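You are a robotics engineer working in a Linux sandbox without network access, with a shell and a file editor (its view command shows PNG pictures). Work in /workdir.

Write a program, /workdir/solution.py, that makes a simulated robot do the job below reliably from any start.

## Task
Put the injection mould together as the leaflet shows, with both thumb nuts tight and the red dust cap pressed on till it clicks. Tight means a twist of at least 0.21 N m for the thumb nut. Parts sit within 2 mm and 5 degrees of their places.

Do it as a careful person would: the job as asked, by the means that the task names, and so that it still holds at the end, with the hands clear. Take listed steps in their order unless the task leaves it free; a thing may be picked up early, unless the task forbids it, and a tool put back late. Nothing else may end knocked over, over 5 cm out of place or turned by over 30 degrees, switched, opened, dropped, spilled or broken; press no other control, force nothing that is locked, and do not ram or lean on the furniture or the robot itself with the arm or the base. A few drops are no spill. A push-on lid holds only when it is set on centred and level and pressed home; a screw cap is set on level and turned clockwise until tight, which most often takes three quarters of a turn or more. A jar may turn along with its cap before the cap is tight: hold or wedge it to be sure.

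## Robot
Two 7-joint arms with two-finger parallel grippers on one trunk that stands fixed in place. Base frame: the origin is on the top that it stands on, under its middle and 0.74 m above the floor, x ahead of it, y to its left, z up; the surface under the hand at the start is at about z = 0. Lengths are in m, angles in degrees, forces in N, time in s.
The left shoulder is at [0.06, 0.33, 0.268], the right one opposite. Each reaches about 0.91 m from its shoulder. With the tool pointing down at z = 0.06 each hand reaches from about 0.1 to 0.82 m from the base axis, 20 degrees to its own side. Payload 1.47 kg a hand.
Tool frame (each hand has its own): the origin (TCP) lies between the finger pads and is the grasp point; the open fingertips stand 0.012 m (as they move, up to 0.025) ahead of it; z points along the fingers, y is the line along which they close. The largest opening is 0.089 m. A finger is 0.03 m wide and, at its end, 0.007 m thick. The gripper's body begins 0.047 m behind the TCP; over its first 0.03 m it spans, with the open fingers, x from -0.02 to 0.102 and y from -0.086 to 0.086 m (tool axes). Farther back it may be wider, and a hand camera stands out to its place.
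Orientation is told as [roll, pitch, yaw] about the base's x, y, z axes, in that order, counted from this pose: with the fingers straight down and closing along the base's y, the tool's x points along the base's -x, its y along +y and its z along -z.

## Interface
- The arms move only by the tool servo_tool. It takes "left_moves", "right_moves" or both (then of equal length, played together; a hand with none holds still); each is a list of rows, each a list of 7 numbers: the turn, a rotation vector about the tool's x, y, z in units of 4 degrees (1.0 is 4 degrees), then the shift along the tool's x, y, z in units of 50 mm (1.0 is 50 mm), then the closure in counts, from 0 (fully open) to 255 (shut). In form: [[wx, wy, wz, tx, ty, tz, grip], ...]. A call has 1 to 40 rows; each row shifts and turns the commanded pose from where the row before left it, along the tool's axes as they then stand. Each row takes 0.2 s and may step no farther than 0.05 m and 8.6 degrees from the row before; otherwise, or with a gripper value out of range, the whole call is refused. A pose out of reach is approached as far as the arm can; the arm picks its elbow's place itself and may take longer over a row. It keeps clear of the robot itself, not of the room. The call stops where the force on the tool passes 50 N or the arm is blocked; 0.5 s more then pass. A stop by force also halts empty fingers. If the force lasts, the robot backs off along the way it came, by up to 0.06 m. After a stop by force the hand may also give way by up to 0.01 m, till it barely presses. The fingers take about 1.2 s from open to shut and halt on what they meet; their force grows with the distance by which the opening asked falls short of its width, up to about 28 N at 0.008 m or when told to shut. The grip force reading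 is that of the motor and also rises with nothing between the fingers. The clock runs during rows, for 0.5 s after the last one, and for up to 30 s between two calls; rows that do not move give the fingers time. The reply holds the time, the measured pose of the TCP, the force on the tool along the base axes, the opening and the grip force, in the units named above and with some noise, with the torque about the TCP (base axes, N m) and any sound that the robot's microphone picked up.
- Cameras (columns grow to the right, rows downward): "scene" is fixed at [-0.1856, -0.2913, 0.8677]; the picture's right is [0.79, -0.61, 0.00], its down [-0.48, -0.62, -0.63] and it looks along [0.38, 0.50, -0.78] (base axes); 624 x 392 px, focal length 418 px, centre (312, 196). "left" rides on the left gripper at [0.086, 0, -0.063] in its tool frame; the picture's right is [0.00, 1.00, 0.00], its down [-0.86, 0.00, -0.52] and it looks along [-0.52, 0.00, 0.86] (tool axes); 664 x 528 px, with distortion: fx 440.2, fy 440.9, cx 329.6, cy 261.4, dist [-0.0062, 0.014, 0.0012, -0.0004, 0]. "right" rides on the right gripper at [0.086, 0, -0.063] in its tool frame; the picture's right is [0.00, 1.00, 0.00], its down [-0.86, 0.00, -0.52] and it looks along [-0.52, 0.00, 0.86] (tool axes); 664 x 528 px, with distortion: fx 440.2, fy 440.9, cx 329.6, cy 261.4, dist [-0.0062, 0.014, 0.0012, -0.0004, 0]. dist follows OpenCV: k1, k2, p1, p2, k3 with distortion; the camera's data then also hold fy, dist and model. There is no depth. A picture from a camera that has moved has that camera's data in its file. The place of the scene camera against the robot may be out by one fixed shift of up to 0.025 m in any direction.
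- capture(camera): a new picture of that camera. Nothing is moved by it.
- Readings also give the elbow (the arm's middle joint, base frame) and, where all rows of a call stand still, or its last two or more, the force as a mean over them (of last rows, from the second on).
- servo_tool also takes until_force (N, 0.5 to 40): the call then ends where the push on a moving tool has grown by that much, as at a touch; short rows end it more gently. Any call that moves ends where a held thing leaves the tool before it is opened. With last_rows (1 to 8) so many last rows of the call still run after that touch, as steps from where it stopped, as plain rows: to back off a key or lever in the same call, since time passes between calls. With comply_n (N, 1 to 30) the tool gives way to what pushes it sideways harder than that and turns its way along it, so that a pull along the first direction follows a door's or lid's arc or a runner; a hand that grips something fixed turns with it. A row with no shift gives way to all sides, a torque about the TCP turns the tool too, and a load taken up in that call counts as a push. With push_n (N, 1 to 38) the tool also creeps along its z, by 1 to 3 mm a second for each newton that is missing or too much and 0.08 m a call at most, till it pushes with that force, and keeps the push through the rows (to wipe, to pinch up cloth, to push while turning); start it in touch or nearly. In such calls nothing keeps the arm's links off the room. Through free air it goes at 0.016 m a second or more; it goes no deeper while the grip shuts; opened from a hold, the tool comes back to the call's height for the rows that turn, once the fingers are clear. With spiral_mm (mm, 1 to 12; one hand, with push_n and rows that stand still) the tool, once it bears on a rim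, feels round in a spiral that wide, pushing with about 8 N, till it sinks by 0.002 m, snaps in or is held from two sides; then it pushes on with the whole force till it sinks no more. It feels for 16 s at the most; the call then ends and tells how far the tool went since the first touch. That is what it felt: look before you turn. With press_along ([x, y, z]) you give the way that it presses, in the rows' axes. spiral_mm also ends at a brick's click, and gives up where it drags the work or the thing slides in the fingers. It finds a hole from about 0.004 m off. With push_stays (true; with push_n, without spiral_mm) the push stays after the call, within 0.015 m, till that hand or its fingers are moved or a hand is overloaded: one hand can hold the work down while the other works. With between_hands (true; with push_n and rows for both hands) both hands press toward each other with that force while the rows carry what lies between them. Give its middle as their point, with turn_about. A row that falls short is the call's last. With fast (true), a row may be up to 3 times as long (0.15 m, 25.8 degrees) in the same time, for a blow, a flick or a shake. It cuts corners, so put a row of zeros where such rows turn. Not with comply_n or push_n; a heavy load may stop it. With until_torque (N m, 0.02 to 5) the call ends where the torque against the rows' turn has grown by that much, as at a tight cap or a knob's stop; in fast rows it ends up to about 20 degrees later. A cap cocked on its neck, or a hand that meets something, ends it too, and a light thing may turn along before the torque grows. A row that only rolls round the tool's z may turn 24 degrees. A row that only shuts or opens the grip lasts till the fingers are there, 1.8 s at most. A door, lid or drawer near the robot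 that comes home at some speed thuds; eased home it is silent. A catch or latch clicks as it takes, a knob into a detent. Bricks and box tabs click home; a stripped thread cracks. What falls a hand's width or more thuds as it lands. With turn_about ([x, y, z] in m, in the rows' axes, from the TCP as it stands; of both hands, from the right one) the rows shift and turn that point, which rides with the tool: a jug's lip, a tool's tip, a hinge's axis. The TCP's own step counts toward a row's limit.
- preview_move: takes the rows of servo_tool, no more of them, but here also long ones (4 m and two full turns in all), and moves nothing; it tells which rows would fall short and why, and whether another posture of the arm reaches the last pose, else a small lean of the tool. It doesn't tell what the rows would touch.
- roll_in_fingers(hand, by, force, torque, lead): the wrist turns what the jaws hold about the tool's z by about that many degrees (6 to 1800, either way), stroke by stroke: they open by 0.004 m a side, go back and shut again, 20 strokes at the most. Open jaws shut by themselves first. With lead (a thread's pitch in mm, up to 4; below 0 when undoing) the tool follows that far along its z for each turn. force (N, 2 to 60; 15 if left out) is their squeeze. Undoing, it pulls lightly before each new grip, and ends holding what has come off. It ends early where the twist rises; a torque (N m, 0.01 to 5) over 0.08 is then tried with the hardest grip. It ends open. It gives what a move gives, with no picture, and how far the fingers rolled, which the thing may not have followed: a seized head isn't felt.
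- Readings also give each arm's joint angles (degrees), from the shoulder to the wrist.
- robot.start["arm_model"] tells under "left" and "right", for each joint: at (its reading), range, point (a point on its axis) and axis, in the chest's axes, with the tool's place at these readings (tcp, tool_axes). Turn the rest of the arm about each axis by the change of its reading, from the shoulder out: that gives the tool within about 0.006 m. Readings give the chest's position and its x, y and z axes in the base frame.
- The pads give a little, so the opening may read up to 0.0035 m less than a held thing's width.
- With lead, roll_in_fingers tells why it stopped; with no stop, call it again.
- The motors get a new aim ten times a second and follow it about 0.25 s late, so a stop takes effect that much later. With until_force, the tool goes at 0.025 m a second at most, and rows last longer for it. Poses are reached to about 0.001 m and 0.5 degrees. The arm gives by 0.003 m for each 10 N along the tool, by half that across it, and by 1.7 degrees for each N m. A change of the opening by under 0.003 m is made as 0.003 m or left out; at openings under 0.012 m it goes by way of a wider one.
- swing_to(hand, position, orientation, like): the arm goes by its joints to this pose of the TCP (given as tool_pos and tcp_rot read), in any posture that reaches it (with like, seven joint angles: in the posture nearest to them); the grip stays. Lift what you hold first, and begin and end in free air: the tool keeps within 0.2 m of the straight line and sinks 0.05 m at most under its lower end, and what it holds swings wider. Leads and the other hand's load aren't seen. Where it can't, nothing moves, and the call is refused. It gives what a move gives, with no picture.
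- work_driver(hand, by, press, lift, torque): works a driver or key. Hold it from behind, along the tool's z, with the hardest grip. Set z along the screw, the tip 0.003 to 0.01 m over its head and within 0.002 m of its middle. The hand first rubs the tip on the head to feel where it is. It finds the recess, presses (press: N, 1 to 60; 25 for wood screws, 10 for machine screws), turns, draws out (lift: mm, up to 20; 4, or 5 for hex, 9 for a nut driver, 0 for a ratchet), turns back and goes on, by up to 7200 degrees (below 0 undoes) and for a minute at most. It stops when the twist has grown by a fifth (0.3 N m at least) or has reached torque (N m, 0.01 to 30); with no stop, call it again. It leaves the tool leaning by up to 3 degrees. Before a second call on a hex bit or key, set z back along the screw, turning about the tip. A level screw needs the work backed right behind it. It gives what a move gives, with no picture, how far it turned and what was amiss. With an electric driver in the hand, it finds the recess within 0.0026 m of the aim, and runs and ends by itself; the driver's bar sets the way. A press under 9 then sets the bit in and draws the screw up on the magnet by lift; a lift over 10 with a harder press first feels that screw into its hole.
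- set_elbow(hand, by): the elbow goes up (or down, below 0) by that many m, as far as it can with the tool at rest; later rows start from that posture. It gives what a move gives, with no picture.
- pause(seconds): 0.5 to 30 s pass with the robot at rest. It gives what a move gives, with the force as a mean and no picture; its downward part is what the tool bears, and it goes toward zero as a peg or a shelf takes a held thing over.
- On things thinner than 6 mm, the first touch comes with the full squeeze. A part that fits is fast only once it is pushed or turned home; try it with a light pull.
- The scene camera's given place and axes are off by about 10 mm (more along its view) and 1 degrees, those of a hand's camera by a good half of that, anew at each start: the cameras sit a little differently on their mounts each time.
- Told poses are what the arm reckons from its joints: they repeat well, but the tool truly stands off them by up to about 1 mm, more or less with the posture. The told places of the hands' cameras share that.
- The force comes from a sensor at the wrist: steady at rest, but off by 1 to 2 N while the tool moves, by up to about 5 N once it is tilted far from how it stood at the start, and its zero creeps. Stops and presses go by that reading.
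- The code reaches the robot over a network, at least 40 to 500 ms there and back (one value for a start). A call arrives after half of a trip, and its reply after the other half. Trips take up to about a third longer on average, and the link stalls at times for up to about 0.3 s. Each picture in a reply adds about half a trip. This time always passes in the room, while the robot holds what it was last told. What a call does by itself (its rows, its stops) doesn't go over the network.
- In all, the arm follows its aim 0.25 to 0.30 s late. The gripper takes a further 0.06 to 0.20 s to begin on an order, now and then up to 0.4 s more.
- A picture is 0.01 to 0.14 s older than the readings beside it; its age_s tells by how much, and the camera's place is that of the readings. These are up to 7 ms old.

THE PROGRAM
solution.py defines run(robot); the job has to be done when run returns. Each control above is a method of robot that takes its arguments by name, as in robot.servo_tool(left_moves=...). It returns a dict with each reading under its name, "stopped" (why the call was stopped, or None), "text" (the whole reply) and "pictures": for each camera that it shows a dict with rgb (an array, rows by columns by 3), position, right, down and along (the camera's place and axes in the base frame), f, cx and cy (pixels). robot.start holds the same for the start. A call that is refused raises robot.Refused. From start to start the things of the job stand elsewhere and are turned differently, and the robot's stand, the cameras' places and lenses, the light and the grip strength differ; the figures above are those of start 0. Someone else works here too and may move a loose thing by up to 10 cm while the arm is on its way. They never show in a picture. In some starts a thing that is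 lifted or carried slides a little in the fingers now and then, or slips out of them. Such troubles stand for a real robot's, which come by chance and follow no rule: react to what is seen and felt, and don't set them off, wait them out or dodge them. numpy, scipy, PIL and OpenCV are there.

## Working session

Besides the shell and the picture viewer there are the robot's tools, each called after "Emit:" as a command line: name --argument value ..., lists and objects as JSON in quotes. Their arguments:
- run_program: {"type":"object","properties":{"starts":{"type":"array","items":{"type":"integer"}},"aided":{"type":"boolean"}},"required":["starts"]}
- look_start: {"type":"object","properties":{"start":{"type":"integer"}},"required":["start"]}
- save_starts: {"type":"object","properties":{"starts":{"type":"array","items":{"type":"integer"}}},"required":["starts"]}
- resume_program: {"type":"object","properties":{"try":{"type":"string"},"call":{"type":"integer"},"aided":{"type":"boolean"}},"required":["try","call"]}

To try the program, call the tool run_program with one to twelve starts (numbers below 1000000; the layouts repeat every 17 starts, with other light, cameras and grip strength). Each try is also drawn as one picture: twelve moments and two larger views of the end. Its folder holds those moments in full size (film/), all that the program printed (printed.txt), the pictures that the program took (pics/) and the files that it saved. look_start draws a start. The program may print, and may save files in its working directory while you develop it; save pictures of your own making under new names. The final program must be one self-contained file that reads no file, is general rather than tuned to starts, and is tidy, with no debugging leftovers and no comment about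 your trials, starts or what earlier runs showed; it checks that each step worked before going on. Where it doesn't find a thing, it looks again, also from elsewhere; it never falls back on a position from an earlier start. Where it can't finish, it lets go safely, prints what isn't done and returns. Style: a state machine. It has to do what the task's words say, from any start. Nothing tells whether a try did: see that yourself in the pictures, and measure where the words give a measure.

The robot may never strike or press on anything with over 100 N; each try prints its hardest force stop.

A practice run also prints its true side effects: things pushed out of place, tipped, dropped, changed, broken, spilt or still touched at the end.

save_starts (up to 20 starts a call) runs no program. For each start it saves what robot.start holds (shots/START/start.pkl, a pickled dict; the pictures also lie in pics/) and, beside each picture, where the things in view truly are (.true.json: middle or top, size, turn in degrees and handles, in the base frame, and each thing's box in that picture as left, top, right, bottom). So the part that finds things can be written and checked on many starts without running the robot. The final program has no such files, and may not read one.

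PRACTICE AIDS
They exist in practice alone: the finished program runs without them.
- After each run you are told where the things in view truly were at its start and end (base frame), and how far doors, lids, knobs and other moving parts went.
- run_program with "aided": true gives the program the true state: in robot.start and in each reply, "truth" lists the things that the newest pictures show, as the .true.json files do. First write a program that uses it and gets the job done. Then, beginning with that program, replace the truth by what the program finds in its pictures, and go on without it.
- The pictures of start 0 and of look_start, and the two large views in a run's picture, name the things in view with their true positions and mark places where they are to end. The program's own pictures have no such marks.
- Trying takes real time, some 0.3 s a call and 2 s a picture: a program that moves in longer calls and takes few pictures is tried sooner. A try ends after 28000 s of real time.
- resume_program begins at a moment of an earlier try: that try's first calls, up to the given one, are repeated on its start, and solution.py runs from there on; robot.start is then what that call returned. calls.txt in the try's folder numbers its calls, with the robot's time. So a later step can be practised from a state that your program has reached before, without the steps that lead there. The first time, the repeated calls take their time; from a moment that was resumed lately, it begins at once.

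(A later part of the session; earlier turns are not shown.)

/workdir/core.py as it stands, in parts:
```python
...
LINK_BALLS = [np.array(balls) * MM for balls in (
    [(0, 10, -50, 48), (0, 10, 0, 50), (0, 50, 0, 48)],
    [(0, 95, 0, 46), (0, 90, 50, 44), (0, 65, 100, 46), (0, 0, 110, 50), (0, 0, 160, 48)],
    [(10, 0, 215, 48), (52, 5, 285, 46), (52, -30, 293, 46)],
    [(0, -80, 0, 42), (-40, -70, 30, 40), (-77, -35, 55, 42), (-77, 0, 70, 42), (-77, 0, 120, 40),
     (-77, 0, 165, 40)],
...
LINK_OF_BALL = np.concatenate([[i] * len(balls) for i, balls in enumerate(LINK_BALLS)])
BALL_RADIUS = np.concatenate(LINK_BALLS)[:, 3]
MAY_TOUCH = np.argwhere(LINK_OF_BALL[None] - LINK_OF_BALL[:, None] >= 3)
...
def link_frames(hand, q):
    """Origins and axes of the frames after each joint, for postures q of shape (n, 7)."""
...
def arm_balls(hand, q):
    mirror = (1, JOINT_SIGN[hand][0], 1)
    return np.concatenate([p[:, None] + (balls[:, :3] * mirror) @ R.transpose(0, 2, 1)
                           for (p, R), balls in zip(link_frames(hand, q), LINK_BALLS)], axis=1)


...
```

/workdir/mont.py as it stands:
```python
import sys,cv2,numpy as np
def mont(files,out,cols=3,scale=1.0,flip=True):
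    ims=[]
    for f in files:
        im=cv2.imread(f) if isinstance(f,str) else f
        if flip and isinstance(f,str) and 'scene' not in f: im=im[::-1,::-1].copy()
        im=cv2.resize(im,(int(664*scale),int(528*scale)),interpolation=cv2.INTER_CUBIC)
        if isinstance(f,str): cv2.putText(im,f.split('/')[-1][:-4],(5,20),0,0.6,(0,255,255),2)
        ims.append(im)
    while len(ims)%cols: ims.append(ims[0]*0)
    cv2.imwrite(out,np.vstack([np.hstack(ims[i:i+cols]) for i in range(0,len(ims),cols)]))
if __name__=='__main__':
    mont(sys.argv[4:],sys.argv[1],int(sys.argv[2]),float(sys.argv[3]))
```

```bash
cd /workdir; cut -c1-420 $(ls -d runs/*|tail -1)/printed.txt | sed 's/  */ /g' | grep . | head -60
```

```text
 dev right [-100. 5. 0. 100. 0. 75. 0.] [ 8.7 0.2 -9.2 -0.2 1. 0.2 -0.6] None
 dev left [100. 5. 0. 100. 0. 75. 0.] [-11.3 0.1 11.8 0. -0.9 -0.1 0.7] None
 dev right [-100. 5. 0. 100. 0. 75. 0.] [ 10.6 0. -11.1 0.2 1. -0.3 -0.6] None
 dev left [ 54.1 1.5 20.8 104.1 2.6 75.4 -16.2] [ 18.6 -0.3 -18.9 0.3 0.5 -0.3 -0.5] None
 legs 6 plan 0.1 s real 3.2
 dev left [ -58.6 -3.1 -0. 134.1 -0. 49. -148.6] [ 8.6 -0. -8.6 -0. -0.4 0. 0.3] None
 dev left [-58.6 -3.1 -0. 134.1 0. 49. 121.4] [ 5.8 -0.1 -5.8 -0. -0.4 0. 0.2] None
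 dev left [-58.6 -3.1 -0. 134.1 0. 49. 31.4] [ 9.8 0.1 -9.7 -0.1 -0.5 0.2 0.2] None
NOPATH left [-62.6 -8.4 3.8 127.4 0.7 61.1 75.8] [-104.3 -43.6 16.9 165.1 -166.3 -58. 120.8]
 dev left [ -4.8 -1.9 10.6 125. 3.5 57.7 16.4] [-11.1 0.3 10.8 -0.3 0.4 0.3 -0.5] None
 legs 6 plan 0.1 s real 3.3
UNREACH left hand fan leaflet [473. 755.]
 dev right [-53.6 0.6 -8.3 111.1 0.8 68.2 13. ] [-12.3 0.2 12. -0.1 0. 0.1 -0.2] None
 legs 3 plan 0.0 s real 2.2
 dev right [ 53.7 -12.5 -0. 143.9 -0. 48.6 143.7] [-5.9 -0. 5.8 -0. 1.7 0. -1.5] None
right core pin [ 284. -243.] cost 1.3 140 [ 21.2 -44.2 -0. 166.5 -0. 57.7 -118.8] every row is in reach
NOPATH right [ 22. -44.5 -0.7 166.7 -0.6 57.7 -118.1] [ 110.3 -61.6 -64.1 149.9 125.8 -77.4 -157.2]
NOPATH right [ 8.6 -11.6 -1.4 143.1 -0.5 48.4 -132.4] [ 38.6 -40.2 -19.3 163. 165.2 -56.5 -108.1]
right thumb nut [ 204. -142.] cost 1.4 180 [ 52.5 -45.3 -0. 167. -0. 58.2 -127.5] every row is in reach
 legs 3 plan 0.0 s real 1.8
```

```bash
cd /workdir; cat > t7.py <<'E'
from core import *
np.set_printoptions(suppress=True,precision=0,linewidth=150)
for q in ([21.2,-44.2,0,166.5,0,57.7,-118.8],[21.2,-44.2,0,166.5,0,57.7,0],[0,-25,0,181,0,24,0],[0,-55,0,178,0,57,0],[38.6,-40.2,-19.3,163.,165.2,-56.5,-108.1]):
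    b=arm_balls('right',np.radians([q]))[0];i,j=MAY_TOUCH.T
    g=np.linalg.norm(b[i]-b[j],axis=1)-BALL_RADIUS[i]-BALL_RADIUS[j];A=np.concatenate(LINK_BALLS)
    print(q,link_frames('right',np.radians([q]))[-1][0]*1e3)
    for k in g.argsort()[:3]: print('   %.0f'%(g[k]*1e3),LINK_OF_BALL[i[k]],A[i[k]]*1e3,LINK_OF_BALL[j[k]],A[j[k]]*1e3)
E
python3 t7.py; python3 - <<'E'
import pickle
d=pickle.load(open('/workdir/runs/005_start16/data.pkl','rb'))
for k in d['known']:
    if k['centre'][1]>0.35 or 'leaf' in k['name']: print(k)
import sys;sys.path.insert(0,'/workdir')
from mont import mont
mont([r['rgb'][::-1,::-1,::-1].copy() for r in d['recs'] if r['tag']=='survey'],'/workdir/tmp/a.png',4,0.72)
E
```

```text
[21.2, -44.2, 0, 166.5, 0, 57.7, -118.8] [[ 284. -243.  150.]]
   85 1 [  0.   0. 110.  50.] 4 [   0.    0. -140.   40.]
   93 1 [  0.   0. 160.  48.] 4 [   0.    0. -140.   40.]
   101 1 [  0.  65. 100.  46.] 4 [   0.    0. -140.   40.]
[21.2, -44.2, 0, 166.5, 0, 57.7, 0] [[ 284. -243.  150.]]
   85 1 [  0.   0. 110.  50.] 4 [   0.    0. -140.   40.]
   93 1 [  0.   0. 160.  48.] 4 [   0.    0. -140.   40.]
   101 1 [  0.  65. 100.  46.] 4 [   0.    0. -140.   40.]
[0, -25, 0, 181, 0, 24, 0] [[ 270. -330.   27.]]
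   38 1 [  0.   0. 110.  50.] 4 [   0.    0. -140.   40.]
   45 0 [ 0. 10.  0. 50.] 5 [  0. -10.   0.  40.]
   57 1 [  0.  65. 100.  46.] 4 [   0.    0. -140.   40.]
[0, -55, 0, 178, 0, 57, 0] [[ 256. -330.  111.]]
   48 1 [  0.   0. 110.  50.] 4 [   0.    0. -140.   40.]
   61 0 [ 0. 10.  0. 50.] 5 [  0. -10.   0.  40.]
   64 1 [  0.   0. 160.  48.] 4 [   0.    0. -140.   40.]
[38.6, -40.2, -19.3, 163.0, 165.2, -56.5, -108.1] [[ 176. -322.  150.]]
   23 0 [ 0. 10.  0. 50.] 6 [   0.   16. -120.   40.]
   26 0 [  0.  10. -50.  48.] 6 [  0.  22. -80.  36.]
   29 0 [ 0. 10.  0. 50.] 6 [ -45.    0. -110.   14.]
{'name': 'yellow scrap tray', 'centre': [0.27, 0.645, 0.013], 'size': [0.11, 0.08, 0.025], 'yaw': -90.0, 'tilt': 0, 'foot_top_z': [0.0, 0.025]}
{'name': 'hand fan leaflet', 'centre': [0.473, 0.755, 0.133], 'size': [0.42, 0.193, 0.265], 'yaw': -90.0, 'tilt': 0, 'foot_top_z': [0.0, 0.265]}
{'name': 'mould leaflet', 'centre': [0.609, -0.03, 0.133], 'size': [0.42, 0.193, 0.265], 'yaw': -90.0, 'tilt': 0, 'foot_top_z': [0.0, 0.265]}
{'name': 'scorched impeller', 'centre': [0.05, 0.685, 0.007], 'size': [0.037, 0.037, 0.014], 'yaw': -70.0, 'tilt': 0, 'foot_top_z': [0.0, 0.015]}
{'name': 'rejected hand fan', 'centre': [0.155, 0.738, 0.028], 'size': [0.176, 0.062, 0.044], 'yaw': -90.0, 'tilt': 0, 'foot_top_z': [0.006, 0.05]}
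{'name': 'new impeller', 'centre': [0.06, 0.605, 0.007], 'size': [0.037, 0.037, 0.014], 'yaw': -90.0, 'tilt': 0, 'foot_top_z': [0.0, 0.015]}
```

View /workdir/tmp/a.png

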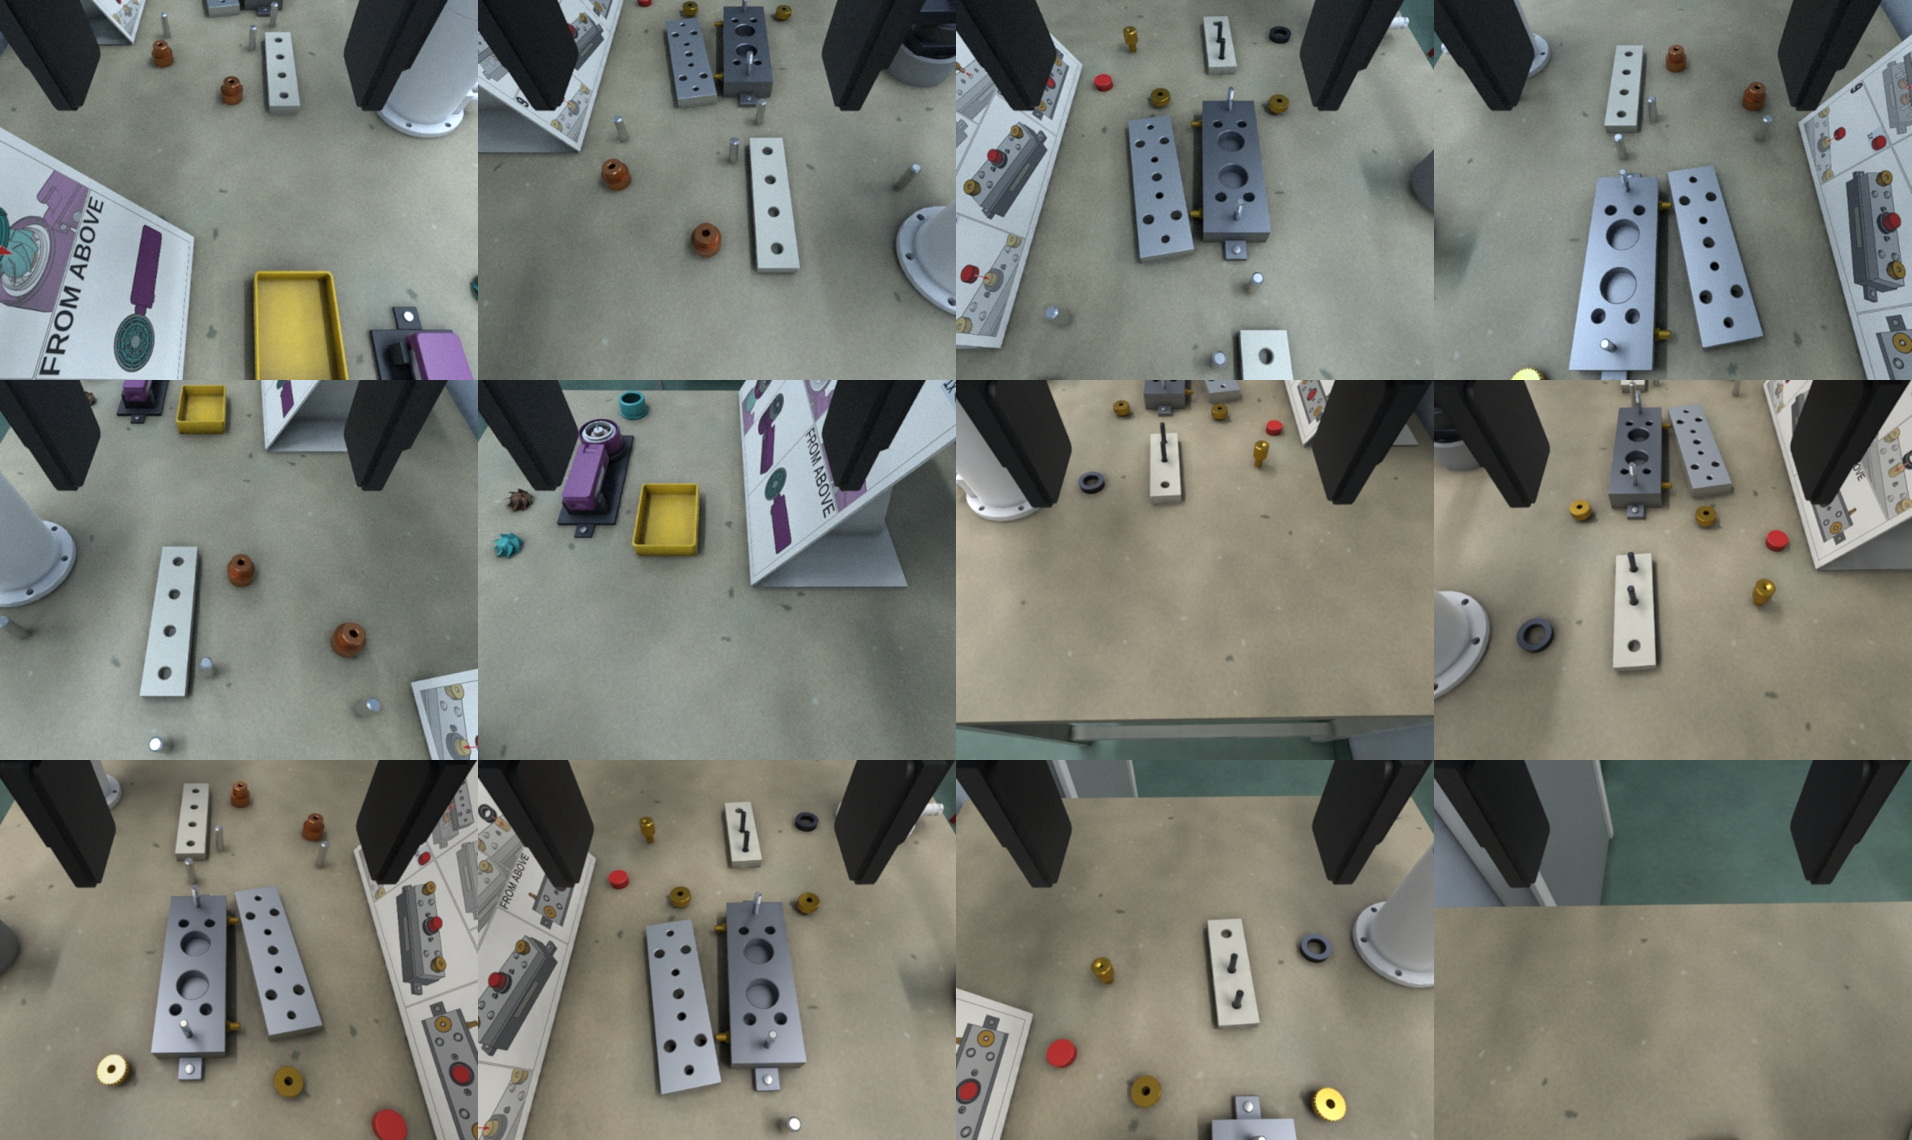

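```bash
cd /workdir && ls -la . src runs && cat build.sh && cat src/_head.py src/a_kin.py
```

```text
.:
total 108
drwxr-xr-x  9 agent agent  4096 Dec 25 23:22 .
drwxr-xr-x 22 root  root   4096 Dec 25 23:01 ..
drwxr-xr-x  2 agent agent  4096 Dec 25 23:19 __pycache__
-rw-r--r--  1 agent agent   218 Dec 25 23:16 build.sh
-rw-r--r--  1 agent agent 17020 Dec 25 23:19 core.py
-rw-r--r--  1 agent agent  2329 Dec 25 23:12 exp.py
-rw-r--r--  1 agent agent  4069 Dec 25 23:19 gather.py
-rw-r--r--  1 agent agent   682 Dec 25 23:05 mont.py
drwxr-xr-x  2 agent agent  4096 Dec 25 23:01 pics
drwxr-xr-x  6 agent agent  4096 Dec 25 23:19 runs
drwxr-xr-x 19 agent agent  4096 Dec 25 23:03 shots
-rw-r--r--  1 agent agent    65 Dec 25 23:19 solution.py
drwxr-xr-x  2 agent agent  4096 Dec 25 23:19 src
drwxr-xr-x  3 agent agent  4096 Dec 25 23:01 start0
-rw-r--r--  1 agent agent   537 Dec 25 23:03 t1.py
-rw-r--r--  1 agent agent  1026 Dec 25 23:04 t2.py
-rw-r--r--  1 agent agent   762 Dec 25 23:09 t3.py
-rw-r--r--  1 agent agent  2548 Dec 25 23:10 t4.py
-rw-r--r--  1 agent agent  1102 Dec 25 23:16 t5.py
-rw-r--r--  1 agent agent  1011 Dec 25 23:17 t6.py
-rw-r--r--  1 agent agent   581 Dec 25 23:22 t7.py
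drwxr-xr-x  2 agent agent  4096 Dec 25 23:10 tmp
-rw-r--r--  1 agent agent  1019 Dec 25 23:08 vis0.py

runs:
total 24
drwxr-xr-x 6 agent agent 4096 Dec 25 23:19 .
drwxr-xr-x 9 agent agent 4096 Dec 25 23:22 ..
drwxr-xr-x 4 agent agent 4096 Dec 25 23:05 002_start0
drwxr-xr-x 4 agent agent 4096 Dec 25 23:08 003_start0
drwxr-xr-x 4 agent agent 4096 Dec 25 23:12 004_start6
drwxr-xr-x 4 agent agent 4096 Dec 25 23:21 005_start16

src:
total 36
drwxr-xr-x 2 agent agent 4096 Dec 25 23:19 .
drwxr-xr-x 9 agent agent 4096 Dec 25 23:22 ..
-rw-r--r-- 1 agent agent  184 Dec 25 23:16 _head.py
-rw-r--r-- 1 agent agent 7464 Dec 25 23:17 a_kin.py
-rw-r--r-- 1 agent agent 5831 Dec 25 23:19 b_room.py
-rw-r--r-- 1 agent agent 3385 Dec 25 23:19 c_arm.py
-rw-r--r-- 1 agent agent  149 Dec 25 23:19 d_view.py
cd /workdir; python3 - <<'P'
import glob
parts=[open('src/_head.py').read().strip('\n')]+[open(f).read().strip('\n') for f in sorted(glob.glob('src/[a-z]_*.py'))]
open('core.py','w').write('\n\n\n'.join(parts)+'\n')
P
import cv2
import numpy as np
from scipy import ndimage
from scipy.optimize import least_squares
from scipy.spatial.distance import cdist
from scipy.spatial.transform import Rotation

# --------------------------------------------------------------------------
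# Geometry helpers
# --------------------------------------------------------------------------
MM = 1e-3
UP = np.array([0.0, 0.0, 1.0])
DOWNWARD = np.diag([-1.0, 1.0, -1.0])


def spin(axis, angle):
    """Rotation matrices about axis 0, 1 or 2 for an array of angles."""
    angle = np.asarray(angle, float)
    out = np.zeros(angle.shape + (3, 3))
    i, j = (axis + 1) % 3, (axis + 2) % 3
    out[..., axis, axis] = 1.0
    out[..., i, i] = out[..., j, j] = np.cos(angle)
    out[..., j, i] = np.sin(angle)
    out[..., i, j] = -out[..., j, i]
    return out


def unit(v):
    return v / np.maximum(np.linalg.norm(v, axis=-1, keepdims=True), 1e-12)


def wrap(angle, period=2 * np.pi):
    return (angle + period / 2) % period - period / 2


def lifted(xy, z):
    return np.array([xy[0], xy[1], z])


class Pose:
    """A rigid frame with origin p and axes in the columns of R."""

    def __init__(self, p=(0.0, 0.0, 0.0), R=np.eye(3)):
        self.p, self.R = np.array(p, float), np.array(R, float)

    def __matmul__(self, other):
        return Pose(self.p + self.R @ other.p, self.R @ other.R)

    def inverse(self):
        return Pose(-self.R.T @ self.p, self.R.T)

    def outward(self, points):
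        return np.asarray(points) @ self.R.T + self.p

    def inward(self, points):
        return (np.asarray(points) - self.p) @ self.R

    def shifted(self, shift):
        return Pose(self.p + shift, self.R)

    def raised(self, height):
        return self.shifted(UP * height)

    def nudged(self, six):
        """Shifted and turned by a six-vector given in the frame's own axes."""
        return self @ Pose(six[:3], Rotation.from_rotvec(six[3:6]).as_matrix())

    @property
    def heading(self):
        return np.arctan2(self.R[1, 0], self.R[0, 0])


def tool_axes(heading, lean=0.0):
    """Tool pointing down, its camera toward heading, its body leaning that way by lean."""
    return spin(2, heading) @ spin(1, lean) @ np.diag([1.0, -1.0, -1.0])


# --------------------------------------------------------------------------
# The arms: kinematics and a ball model of the robot
# --------------------------------------------------------------------------
SHOULDER = {"left": np.array([0.06, 0.33, 0.268]), "right": np.array([0.06, -0.33, 0.268])}
JOINT_SIGN = {"left": np.array([-1, 1, -1, 1, -1, 1, -1]), "right": np.ones(7)}
JOINT_LOW = np.radians([-175, -116, -175, -3, -175, -95, -175])
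JOINT_HIGH = np.radians([175, 118, 175, 181, 175, 178, 175])
JOINT_AXIS = (2, 1, 2, 1, 2, 1, 2)
UPPER_ARM = np.array([0.0525, 0.0, 0.293])
FOREARM = np.array([-0.0775, 0.0, 0.3425])
WRIST_TO_TCP = np.array([-0.076, 0.0, 0.247])
OTHER = {"left": "right", "right": "left"}

# Balls (x, y, z, radius) in the frame that follows each joint; the last frame is the tool's.
LINK_BALLS = [np.array(balls) * MM for balls in (
    [(0, 10, -50, 48), (0, 10, 0, 50), (0, 50, 0, 48)],
    [(0, 95, 0, 46), (0, 90, 50, 44), (0, 65, 100, 46), (0, 0, 110, 50), (0, 0, 160, 48)],
    [(10, 0, 215, 48), (52, 5, 285, 46), (52, -30, 293, 46)],
    [(0, -80, 0, 42), (-40, -70, 30, 40), (-77, -35, 55, 42), (-77, 0, 70, 42), (-77, 0, 120, 40),
     (-77, 0, 165, 40)],
    [(0, 0, -140, 40), (0, -45, -100, 30), (0, -72, -50, 26), (0, -65, 0, 38)],
    [(0, -10, 0, 40), (-38, 0, 0, 40), (-76, 0, -25, 42), (-76, 0, 10, 42), (-76, 0, 45, 42)],
    [(0, 0, -160, 42), (0, 16, -120, 40), (0, -16, -120, 40), (0, 22, -80, 36), (0, -22, -80, 36),
     (0, 35, -45, 26), (0, -35, -45, 26), (0, 15, -5, 22), (0, -15, -5, 22),
     (94, 0, -78, 24), (60, 0, -105, 12), (-45, 0, -110, 14)],
)]
LINK_OF_BALL = np.concatenate([[i] * len(balls) for i, balls in enumerate(LINK_BALLS)])
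BALL_RADIUS = np.concatenate(LINK_BALLS)[:, 3]
MAY_TOUCH = np.argwhere(LINK_OF_BALL[None] - LINK_OF_BALL[:, None] >= 3)
TRUNK_BALLS = np.array(
    [(60, side * 330, z, 48) for side in (-1, 1) for z in (25, 60, 95, 130, 165)]
    + [(0, 0, 25, 52), (25, 0, 85, 32), (-20, 0, 85, 32), (-65, 0, 85, 32)]
    + [(-0.2 * z, 0, 100 + z, 30) for z in range(0, 700, 50)]) * MM


def link_frames(hand, q):
    """Origins and axes of the frames after each joint, for postures q of shape (n, 7)."""
    p = np.tile(SHOULDER[hand], (len(q), 1))
    R = np.tile(np.eye(3), (len(q), 1, 1))
    frames = []
    for joint, step in enumerate((None, None, None, UPPER_ARM, FOREARM, None, WRIST_TO_TCP)):
        if step is not None:
            p = p + R @ step
        R = R @ spin(JOINT_AXIS[joint], q[:, joint] + (np.pi if joint == 6 else 0.0))
        frames.append((p, R))
    return frames


def arm_balls(hand, q):
    mirror = (1, JOINT_SIGN[hand][0], 1)
    return np.concatenate([p[:, None] + (balls[:, :3] * mirror) @ R.transpose(0, 2, 1)
                           for (p, R), balls in zip(link_frames(hand, q), LINK_BALLS)], axis=1)


def postures(hand, pose, step=np.radians(4)):
    """All postures within the joint ranges that reach a pose, sampled along the last joint."""
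    inward = pose.inward(SHOULDER[hand])
    q7 = wrap(np.arctan2(-inward[1], inward[0]) + np.pi + np.arange(0, 2 * np.pi, step))
    R6 = pose.R @ spin(2, -q7 - np.pi)
    reach = pose.p - R6 @ WRIST_TO_TCP - SHOULDER[hand]
    upper, fore = np.linalg.norm(UPPER_ARM), np.linalg.norm(FOREARM)
    bend = ((reach ** 2).sum(1) - upper ** 2 - fore ** 2) / (2 * upper * fore)
    q4 = (np.arccos(np.clip(bend, -1, 1)) + np.arcsin(UPPER_ARM[0] / upper)
          - np.arcsin(FOREARM[0] / fore))
    R34 = spin(1, q4)
    local, roll, line, pivot = unit(UPPER_ARM + R34 @ FOREARM), R34[..., 2], unit(reach), R6[..., 1]
    across = unit(np.cross(pivot, line))
    along = np.cross(across, pivot)
    share = (local * roll).sum(1) / np.maximum((along * line).sum(1), 1e-9)
    valid = (np.abs(bend) < 0.985) & (np.abs(share) < 1)

    def basis(first, second):
        third = unit(np.cross(first, second))
        return np.stack([first, np.cross(third, first), third], -1)

    found = []
    for side in (1, -1):
        axis = share[:, None] * along + side * np.sqrt(np.maximum(1 - share ** 2, 0))[:, None] * across
        R3 = basis(line, axis) @ basis(local, roll).transpose(0, 2, 1)
        R56 = (R3 @ R34).transpose(0, 2, 1) @ R6
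        q5, q6 = np.arctan2(-R56[:, 0, 1], R56[:, 1, 1]), np.arctan2(-R56[:, 2, 0], R56[:, 2, 2])
        for flip in (1, -1):
            q1 = np.arctan2(flip * R3[:, 1, 2], flip * R3[:, 0, 2])
            q2 = flip * np.arccos(np.clip(R3[:, 2, 2], -1, 1))
            q3 = np.arctan2(flip * R3[:, 2, 1], -flip * R3[:, 2, 0])
            found.append(np.stack([q1, q2, q3, q4, q5, q6, q7], 1)[valid])
    q = np.concatenate(found)
    return q[joint_room(q) > np.radians(3)]


def joint_room(q):
    return np.minimum(q - JOINT_LOW, JOINT_HIGH - q).min(-1)


def robot_clearance(hand, q, other_q):
    """Least gap between an arm in postures q and itself, the trunk and the other arm."""
    balls = arm_balls(hand, q)
    i, j = MAY_TOUCH.T
    own = np.linalg.norm(balls[:, i] - balls[:, j], axis=2) - BALL_RADIUS[i] - BALL_RADIUS[j]
    centres = np.concatenate([TRUNK_BALLS[:, :3], arm_balls(OTHER[hand], other_q[None])[0]])
    radii = np.concatenate([TRUNK_BALLS[:, 3], BALL_RADIUS])
    moving = LINK_OF_BALL >= 2
    gaps = cdist(balls[:, moving].reshape(-1, 3), centres) - radii
    gaps = gaps.min(1).reshape(len(q), -1) - BALL_RADIUS[moving]
    return np.minimum(own.min(1), gaps.min(1))
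```

```bash
cd /workdir && cat src/b_room.py src/c_arm.py src/d_view.py gather.py
```

```text
# --------------------------------------------------------------------------
# The gripper's shape, obstacles, and paths between postures
# --------------------------------------------------------------------------
FULL_OPENING = 0.0887
TRAVEL_Z = 0.15
CLUTTER_Z = 0.095


def tip_reach(opening):
    """How far the fingertips stand ahead of the TCP; the fingers swing on 55 mm links."""
    return 0.055 * np.sqrt(1 - ((opening / 2 - 0.0089) / 0.055) ** 2) - 0.030


def gripper_balls(opening):
    """Balls (x, y, z, radius) that outline the fingers, the body and the camera, in tool axes."""
    pad, tip = opening / 2 / MM, tip_reach(opening) / MM
    balls = [(x, side * (pad + out), tip - back, radius)
             for side in (-1, 1)
             for out, back, radius in ((3.5, 2.5, 3.5), (3.5, 8, 3.5), (3.5, 14, 3.5), (7, 24, 7),
                                       (7, 34, 7), (7, 44, 7), (16, 52, 12), (24, 66, 16))
             for x in np.linspace(radius - 15.5, 15.5 - radius, 5)]
    return np.concatenate([np.array(balls) * MM, LINK_BALLS[-1][[0, 1, 2, 3, 4, -3, -2, -1]]])


class Solid:
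    """An obstacle: a box with half sizes along its frame's axes, its outline grown by a radius."""

    def __init__(self, pose, half, radius=0.0):
        self.pose, self.half, self.radius = pose, np.array(half, float), radius

    def distance(self, points):
        d = np.abs(self.pose.inward(points)) - self.half
        side = (np.linalg.norm(np.maximum(d[..., :2], 0), axis=-1)
                + np.minimum(d[..., :2].max(-1), 0) - self.radius)
        return (np.hypot(np.maximum(side, 0), np.maximum(d[..., 2], 0))
                + np.minimum(np.maximum(side, d[..., 2]), 0))


def gap_to(solids, centres, radii):
    """Least gap between balls (on the last axis but one) and some solids."""
    gap = np.full(centres.shape[:-2], np.inf)
    for solid in solids:
        gap = np.minimum(gap, (solid.distance(centres) - radii).min(-1))
    return gap


def posture_cost(q, clearance):
    """Low for a plain elbow-up posture that is well clear of the robot and of the joints' ends."""
    return (0.25 * np.abs(q[:, 2]) + 0.5 * np.abs(q[:, 4]) + 0.5 * np.maximum(np.abs(q[:, 0]) - 2, 0)
            + 8 * np.maximum(0.25 - joint_room(q), 0) + 150 * np.maximum(0.03 - clearance, 0))


def best_postures(hand, poses, other_q):
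    """The cheapest run of like postures through poses that follow each other, with its cost."""
    runs, cost = None, None
    for pose in poses:
        q = postures(hand, pose)
        clearance = robot_clearance(hand, q, other_q) if len(q) else np.zeros(0)
        q, clearance = q[clearance > 0.003], clearance[clearance > 0.003]
        if not len(q):
            return None, np.inf
        if runs is None:
            runs, cost = q[:, None], posture_cost(q, clearance)
            continue
        change = cdist(runs[:, -1], q)
        nearest = change.argmin(1)
        step = change.min(1)
        cost = np.maximum(cost, posture_cost(q, clearance)[nearest]) + 0.2 * step
        cost[step > 1.2] = np.inf
        runs = np.concatenate([runs, q[nearest, None]], axis=1)
    return runs[cost.argmin()], cost.min()


def plan_swing(hand, start, goal, other_q, walls, load):
    """Postures to swing through from start to goal, keeping the hand and its load high and clear."""
    carried = np.concatenate([LINK_BALLS[-1], gripper_balls(FULL_OPENING)[2::5], load])

    def margins(q):
        p, R = link_frames(hand, q)[-1]
        balls = p[:, None] + carried[:, :3] @ R.transpose(0, 2, 1)
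        return np.stack([robot_clearance(hand, q, other_q) - 0.02,
                         gap_to(walls, balls, carried[:, 3]) - 0.03,
                         gap_to(walls, arm_balls(hand, q), BALL_RADIUS) - 0.03,
                         (balls[..., 2] - carried[:, 3]).min(1) - CLUTTER_Z,
                         0.1 * (-R[:, 2, 2] - 0.7)], 1)

    ends = np.array([start, goal])
    lacking = np.minimum(margins(ends), 0) - 0.003

    def line(a, b):
        return np.linspace(a, b, int(np.abs(b - a).max() / 0.08) + 3)

    def is_clear(a, b):
        q = line(a, b)
        nearness = np.clip(2 - cdist(q, ends, "chebyshev") / 0.5, 0, 1)
        return (margins(q) >= (nearness[..., None] * lacking).min(1)).all()

    def legs(a, b):
        p = link_frames(hand, line(a, b))[-1][0]
        straight = np.linspace(p[0], p[-1], len(p))
        if np.linalg.norm(p - straight, axis=1).max() < 0.1 and p[:, 2].min() > p[[0, -1], 2].min() - 0.02:
            return [b]
        return legs(a, (a + b) / 2) + legs((a + b) / 2, b)

    chance = np.random.default_rng(0)
    trees = [[(start, None)], [(goal, None)]]
    path = [start, goal] if is_clear(start, goal) else None
    for attempt in range(600):
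        if path:
            return [q for a, b in zip(path, path[1:]) for q in legs(a, b)]
        mix, spread = chance.uniform(0, 1), 0.15 + min(attempt / 200, 0.6)
        q = start + mix * (goal - start) + spread * chance.normal(size=7)
        tilt = np.pi - q[1] - q[3]
        if chance.uniform() < 0.6:
            q[2:6] = 0.3 * q[2], q[3], 0.3 * q[4], tilt
        if joint_room(q) < 0.05 or margins(q[None]).min() < 0:
            continue
        joined = []
        for tree in trees:
            near = sorted(tree, key=lambda node: np.linalg.norm(node[0] - q))[:3]
            parent = next((node for node in near if is_clear(node[0], q)), None)
            if parent is not None:
                tree.append((q, parent))
                joined.append(tree[-1])
        if len(joined) == 2:
            halves = [[], []]
            for half, node in zip(halves, joined):
                while node is not None:
                    half.append(node[0])
                    node = node[1]
            path = halves[0][::-1] + halves[1][1:]
    return None
# --------------------------------------------------------------------------
# One arm: readings, moves and its camera
# --------------------------------------------------------------------------
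CAMERA_MOUNT = Pose([0.0861, 0.0, -0.063], Rotation.from_euler("xyz", [-31.15, 0, 90], degrees=True).as_matrix())
PARKED = {"left": np.radians([100, 5, 0, 100, 0, 75, 0]), "right": np.radians([-100, 5, 0, 100, 0, 75, 0])}


class Setback(Exception):
    """A step did not work out; the state machine decides what to try next."""


class Arm:
    def __init__(self, robot, hand):
        self.robot, self.hand = robot, hand
        self.mount = CAMERA_MOUNT
        self.counts = 0.0
        self.note(robot.start)
        self.aim = self.pose

    def note(self, reply):
        """Take the arm's state from a reply."""
        def read(name):
            return np.array(reply[f"{self.hand}_{name}"], float)

        turn = Rotation.from_euler("xyz", read("tcp_rot"), degrees=True).as_matrix()
        self.pose = Pose(read("tool_pos"), turn @ DOWNWARD)
        self.q = np.radians(read("joint angles")) * JOINT_SIGN[self.hand]
        self.force, self.moment = read("contact_force"), read("moment")
        self.opening = float(read("opening"))
        self.stopped, self.text = reply["stopped"], reply["text"]

    def rows(self, goals, step):
        """Servo rows that lead along straight lines from the commanded pose through the goals."""
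        rows, at = [], self.aim
        for goal in goals:
            turn = Rotation.from_matrix(at.R.T @ goal.R).as_rotvec()
            count = int(max(np.linalg.norm(goal.p - at.p) / step, np.linalg.norm(turn) / 0.1)) + 1
            for k in range(count):
                axes = at.R @ Rotation.from_rotvec(turn * k / count).as_matrix()
                shift = axes.T @ (goal.p - at.p) / count
                rows.append([*np.degrees(turn / count) / 4, *shift / 0.05, self.counts])
            at = goal
        return [[float(value) for value in row] for row in rows]

    def can_follow(self, *goals):
        reply = self.robot.preview_move(**{f"{self.hand}_moves": self.rows(goals, 0.03)})
        return "fall short" not in reply["text"]

    def move(self, *goals, step=0.025, rest=0, **options):
        """Move straight through the goals; True if nothing stopped the move."""
        rows = self.rows(goals, step) + [[0.0] * 6 + [self.counts]] * rest
        self.note(self.robot.servo_tool(**{f"{self.hand}_moves": rows}, **options))
        self.aim = goals[-1]
        if self.stopped:
            self.aim = Pose(self.pose.p, self.aim.R)
        return not self.stopped

    def grip(self, opening):
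        self.counts = float(np.clip(255 * (1 - opening / FULL_OPENING), 0, 255))
        self.move(self.aim)

    def swing(self, q):
        p, R = (part[0] for part in link_frames(self.hand, q[None])[-1])
        self.note(self.robot.swing_to(
            hand=self.hand, position=p.tolist(),
            orientation=Rotation.from_matrix(R @ DOWNWARD).as_euler("xyz", degrees=True).tolist(),
            like=np.degrees(q * JOINT_SIGN[self.hand]).tolist()))
        self.aim = self.pose if self.stopped else Pose(p, R)

    def look(self):
        """A picture with the arm at rest."""
        self.note(self.robot.pause(seconds=0.5))
        return View(self, self.robot.capture(camera=self.hand)["pictures"][self.hand])
class View:
    def __init__(self, arm, picture):
        self.rec=dict(picture,hand=arm.hand,p=arm.pose.p,R=arm.pose.R,q=arm.q,opening=arm.opening)
import sys,time,pickle; sys.path.insert(0,'/workdir')
from core import *
np.set_printoptions(suppress=True,precision=1,linewidth=170)
class Spy:
    def __init__(s,robot): s.r=robot;s.start=robot.start;s.Refused=robot.Refused;s.truth=robot.start.get('truth')
    def __getattr__(s,n):
        def f(**kw):
            r=getattr(s.r,n)(**kw)
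            if n=='capture': s.truth=r.get('truth')
            s.last=r
            return r
        return f
def run(robot):
    robot=Spy(robot)
    arms={h:Arm(robot,h) for h in('left','right')}
    walls=[Solid(Pose([0.75,0,0]),[0.3,2,0.25])]
    recs=[];known=[]
    def go(h,q):
        a=arms[h];t0=time.time()
        path=plan_swing(h,a.q,q,arms[OTHER[h]].q,walls,np.zeros((0,4)))
        t1=time.time()
        if path is None: print('NOPATH',h,np.degrees(a.q),np.degrees(q));return False
        for w in path:
            q0=a.q;ts=robot.last.get('time_s',0) if hasattr(robot,'last') and isinstance(robot.last,dict) else 0
            try: a.swing(w)
            except robot.Refused as e: print('REFUSED',h,np.degrees(q0),np.degrees(w),e);return False
            if np.abs(a.q-w).max()>0.1 or a.stopped: print('  dev',h,np.degrees(w),np.degrees(a.q-w),a.stopped)
        if len(path)>2 or t1-t0>1: print('  legs',len(path),'plan %.1f s real %.1f'%(t1-t0,time.time()-t1))
        return True
    def snap(h,tag):
        v=arms[h].look();v.rec['tag']=tag;v.rec['truth']=robot.truth;recs.append(v.rec)
        for t in robot.truth:
            if not any(k['name']==t['name'] and np.hypot(*(np.array(k['centre'][:2])-t['centre'][:2]))<0.003 for k in known): known.append(t)
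    def reach(h,poses): return best_postures(h,poses,arms[OTHER[h]].q)
    for h in('left','right'):
        if not go(h,PARKED[h]): print('no park',h)
    for h,sg in(('left',1),('right',-1)):
        for hd,ys in((90,(0.6,0.36,0.12)),(-90,(-0.05,0.2,0.45))):
            for y in ys:
                qs,c=reach(h,[Pose([0.33,sg*y,0.28],tool_axes(np.radians(sg*hd)))])
                if go(h,qs[0]): snap(h,'survey')
        go(h,PARKED[h])
    pb=[k for k in known if k['name']=='pillar block'][0]['centre'];base=np.array([pb[0]+0.02,pb[1]-0.285])
    lf=[k for k in known if k['name']=='mould leaflet'][0];yaw=np.radians(lf['yaw']+90)
    R=spin(2,yaw);foot=np.array([*lf['centre'][:2],0])-R[:,0]*0.0965
    R=R@spin(1,np.radians(30));walls[:]=[Solid(Pose(foot+R@[0.1,0,0.15],R),[0.1,0.21,0.16]),Solid(Pose([0.75,base[1]+0.95,0]),[0.3,0.4,0.27])]
    for h in('left','right'):
        for hd,z in((0,0.15),(90,0.15),(180,0.15),(270,0.15),(45,0.22),(225,0.22)):
            qs,c=reach(h,[Pose([*base,z],tool_axes(np.radians(hd)))])
            if c<5 and go(h,qs[0]): snap(h,'calib')
        arms[h].grip(0.045)
        for k in list(known):
            if k['name'] in('mould leaflet','pillar block','pin block'): continue
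            xy=np.array(k['centre'][:2])
            if (xy[1]>base[1])!=(h=='left'): continue
            best=[]
            for hd in range(0,360,20):
                ps=[Pose([*xy,z],tool_axes(np.radians(hd))) for z in(0.15,0.09,0.03)]
                g=min(gap_to(walls,p.outward(LINK_BALLS[-1][:,:3]),LINK_BALLS[-1][:,3]) for p in ps)
                if g<0.012: continue
                qs,c=reach(h,ps)
                if qs is not None and np.isfinite(c): best.append((c+0.05*np.abs(qs[0]-arms[h].q).max(),hd,qs,ps))
            if not best: print('UNREACH',h,k['name'],xy*1e3);continue
            c,hd,qs,ps=min(best,key=lambda b:b[0])
            if not go(h,qs[0]): continue
            snap(h,'hover '+k['name'])
            ok=arms[h].can_follow(*ps[1:],ps[0])
            if not ok or c>1: print(h,k['name'],xy*1e3,'cost %.1f'%c,hd,np.degrees(qs[0]),robot.last['text'][:200])
            if np.abs(xy-base)[0]>0.07 or np.abs(xy-base)[1]>0.14: low=0.075
            else: low=0.105
            arms[h].move(Pose([*xy,low],ps[0].R));snap(h,'close '+k['name']);arms[h].move(ps[0])
        go(h,PARKED[h])
    pickle.dump(dict(recs=recs,known=known,base=base),open('data.pkl','wb'))
    print('\n'*60)
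```

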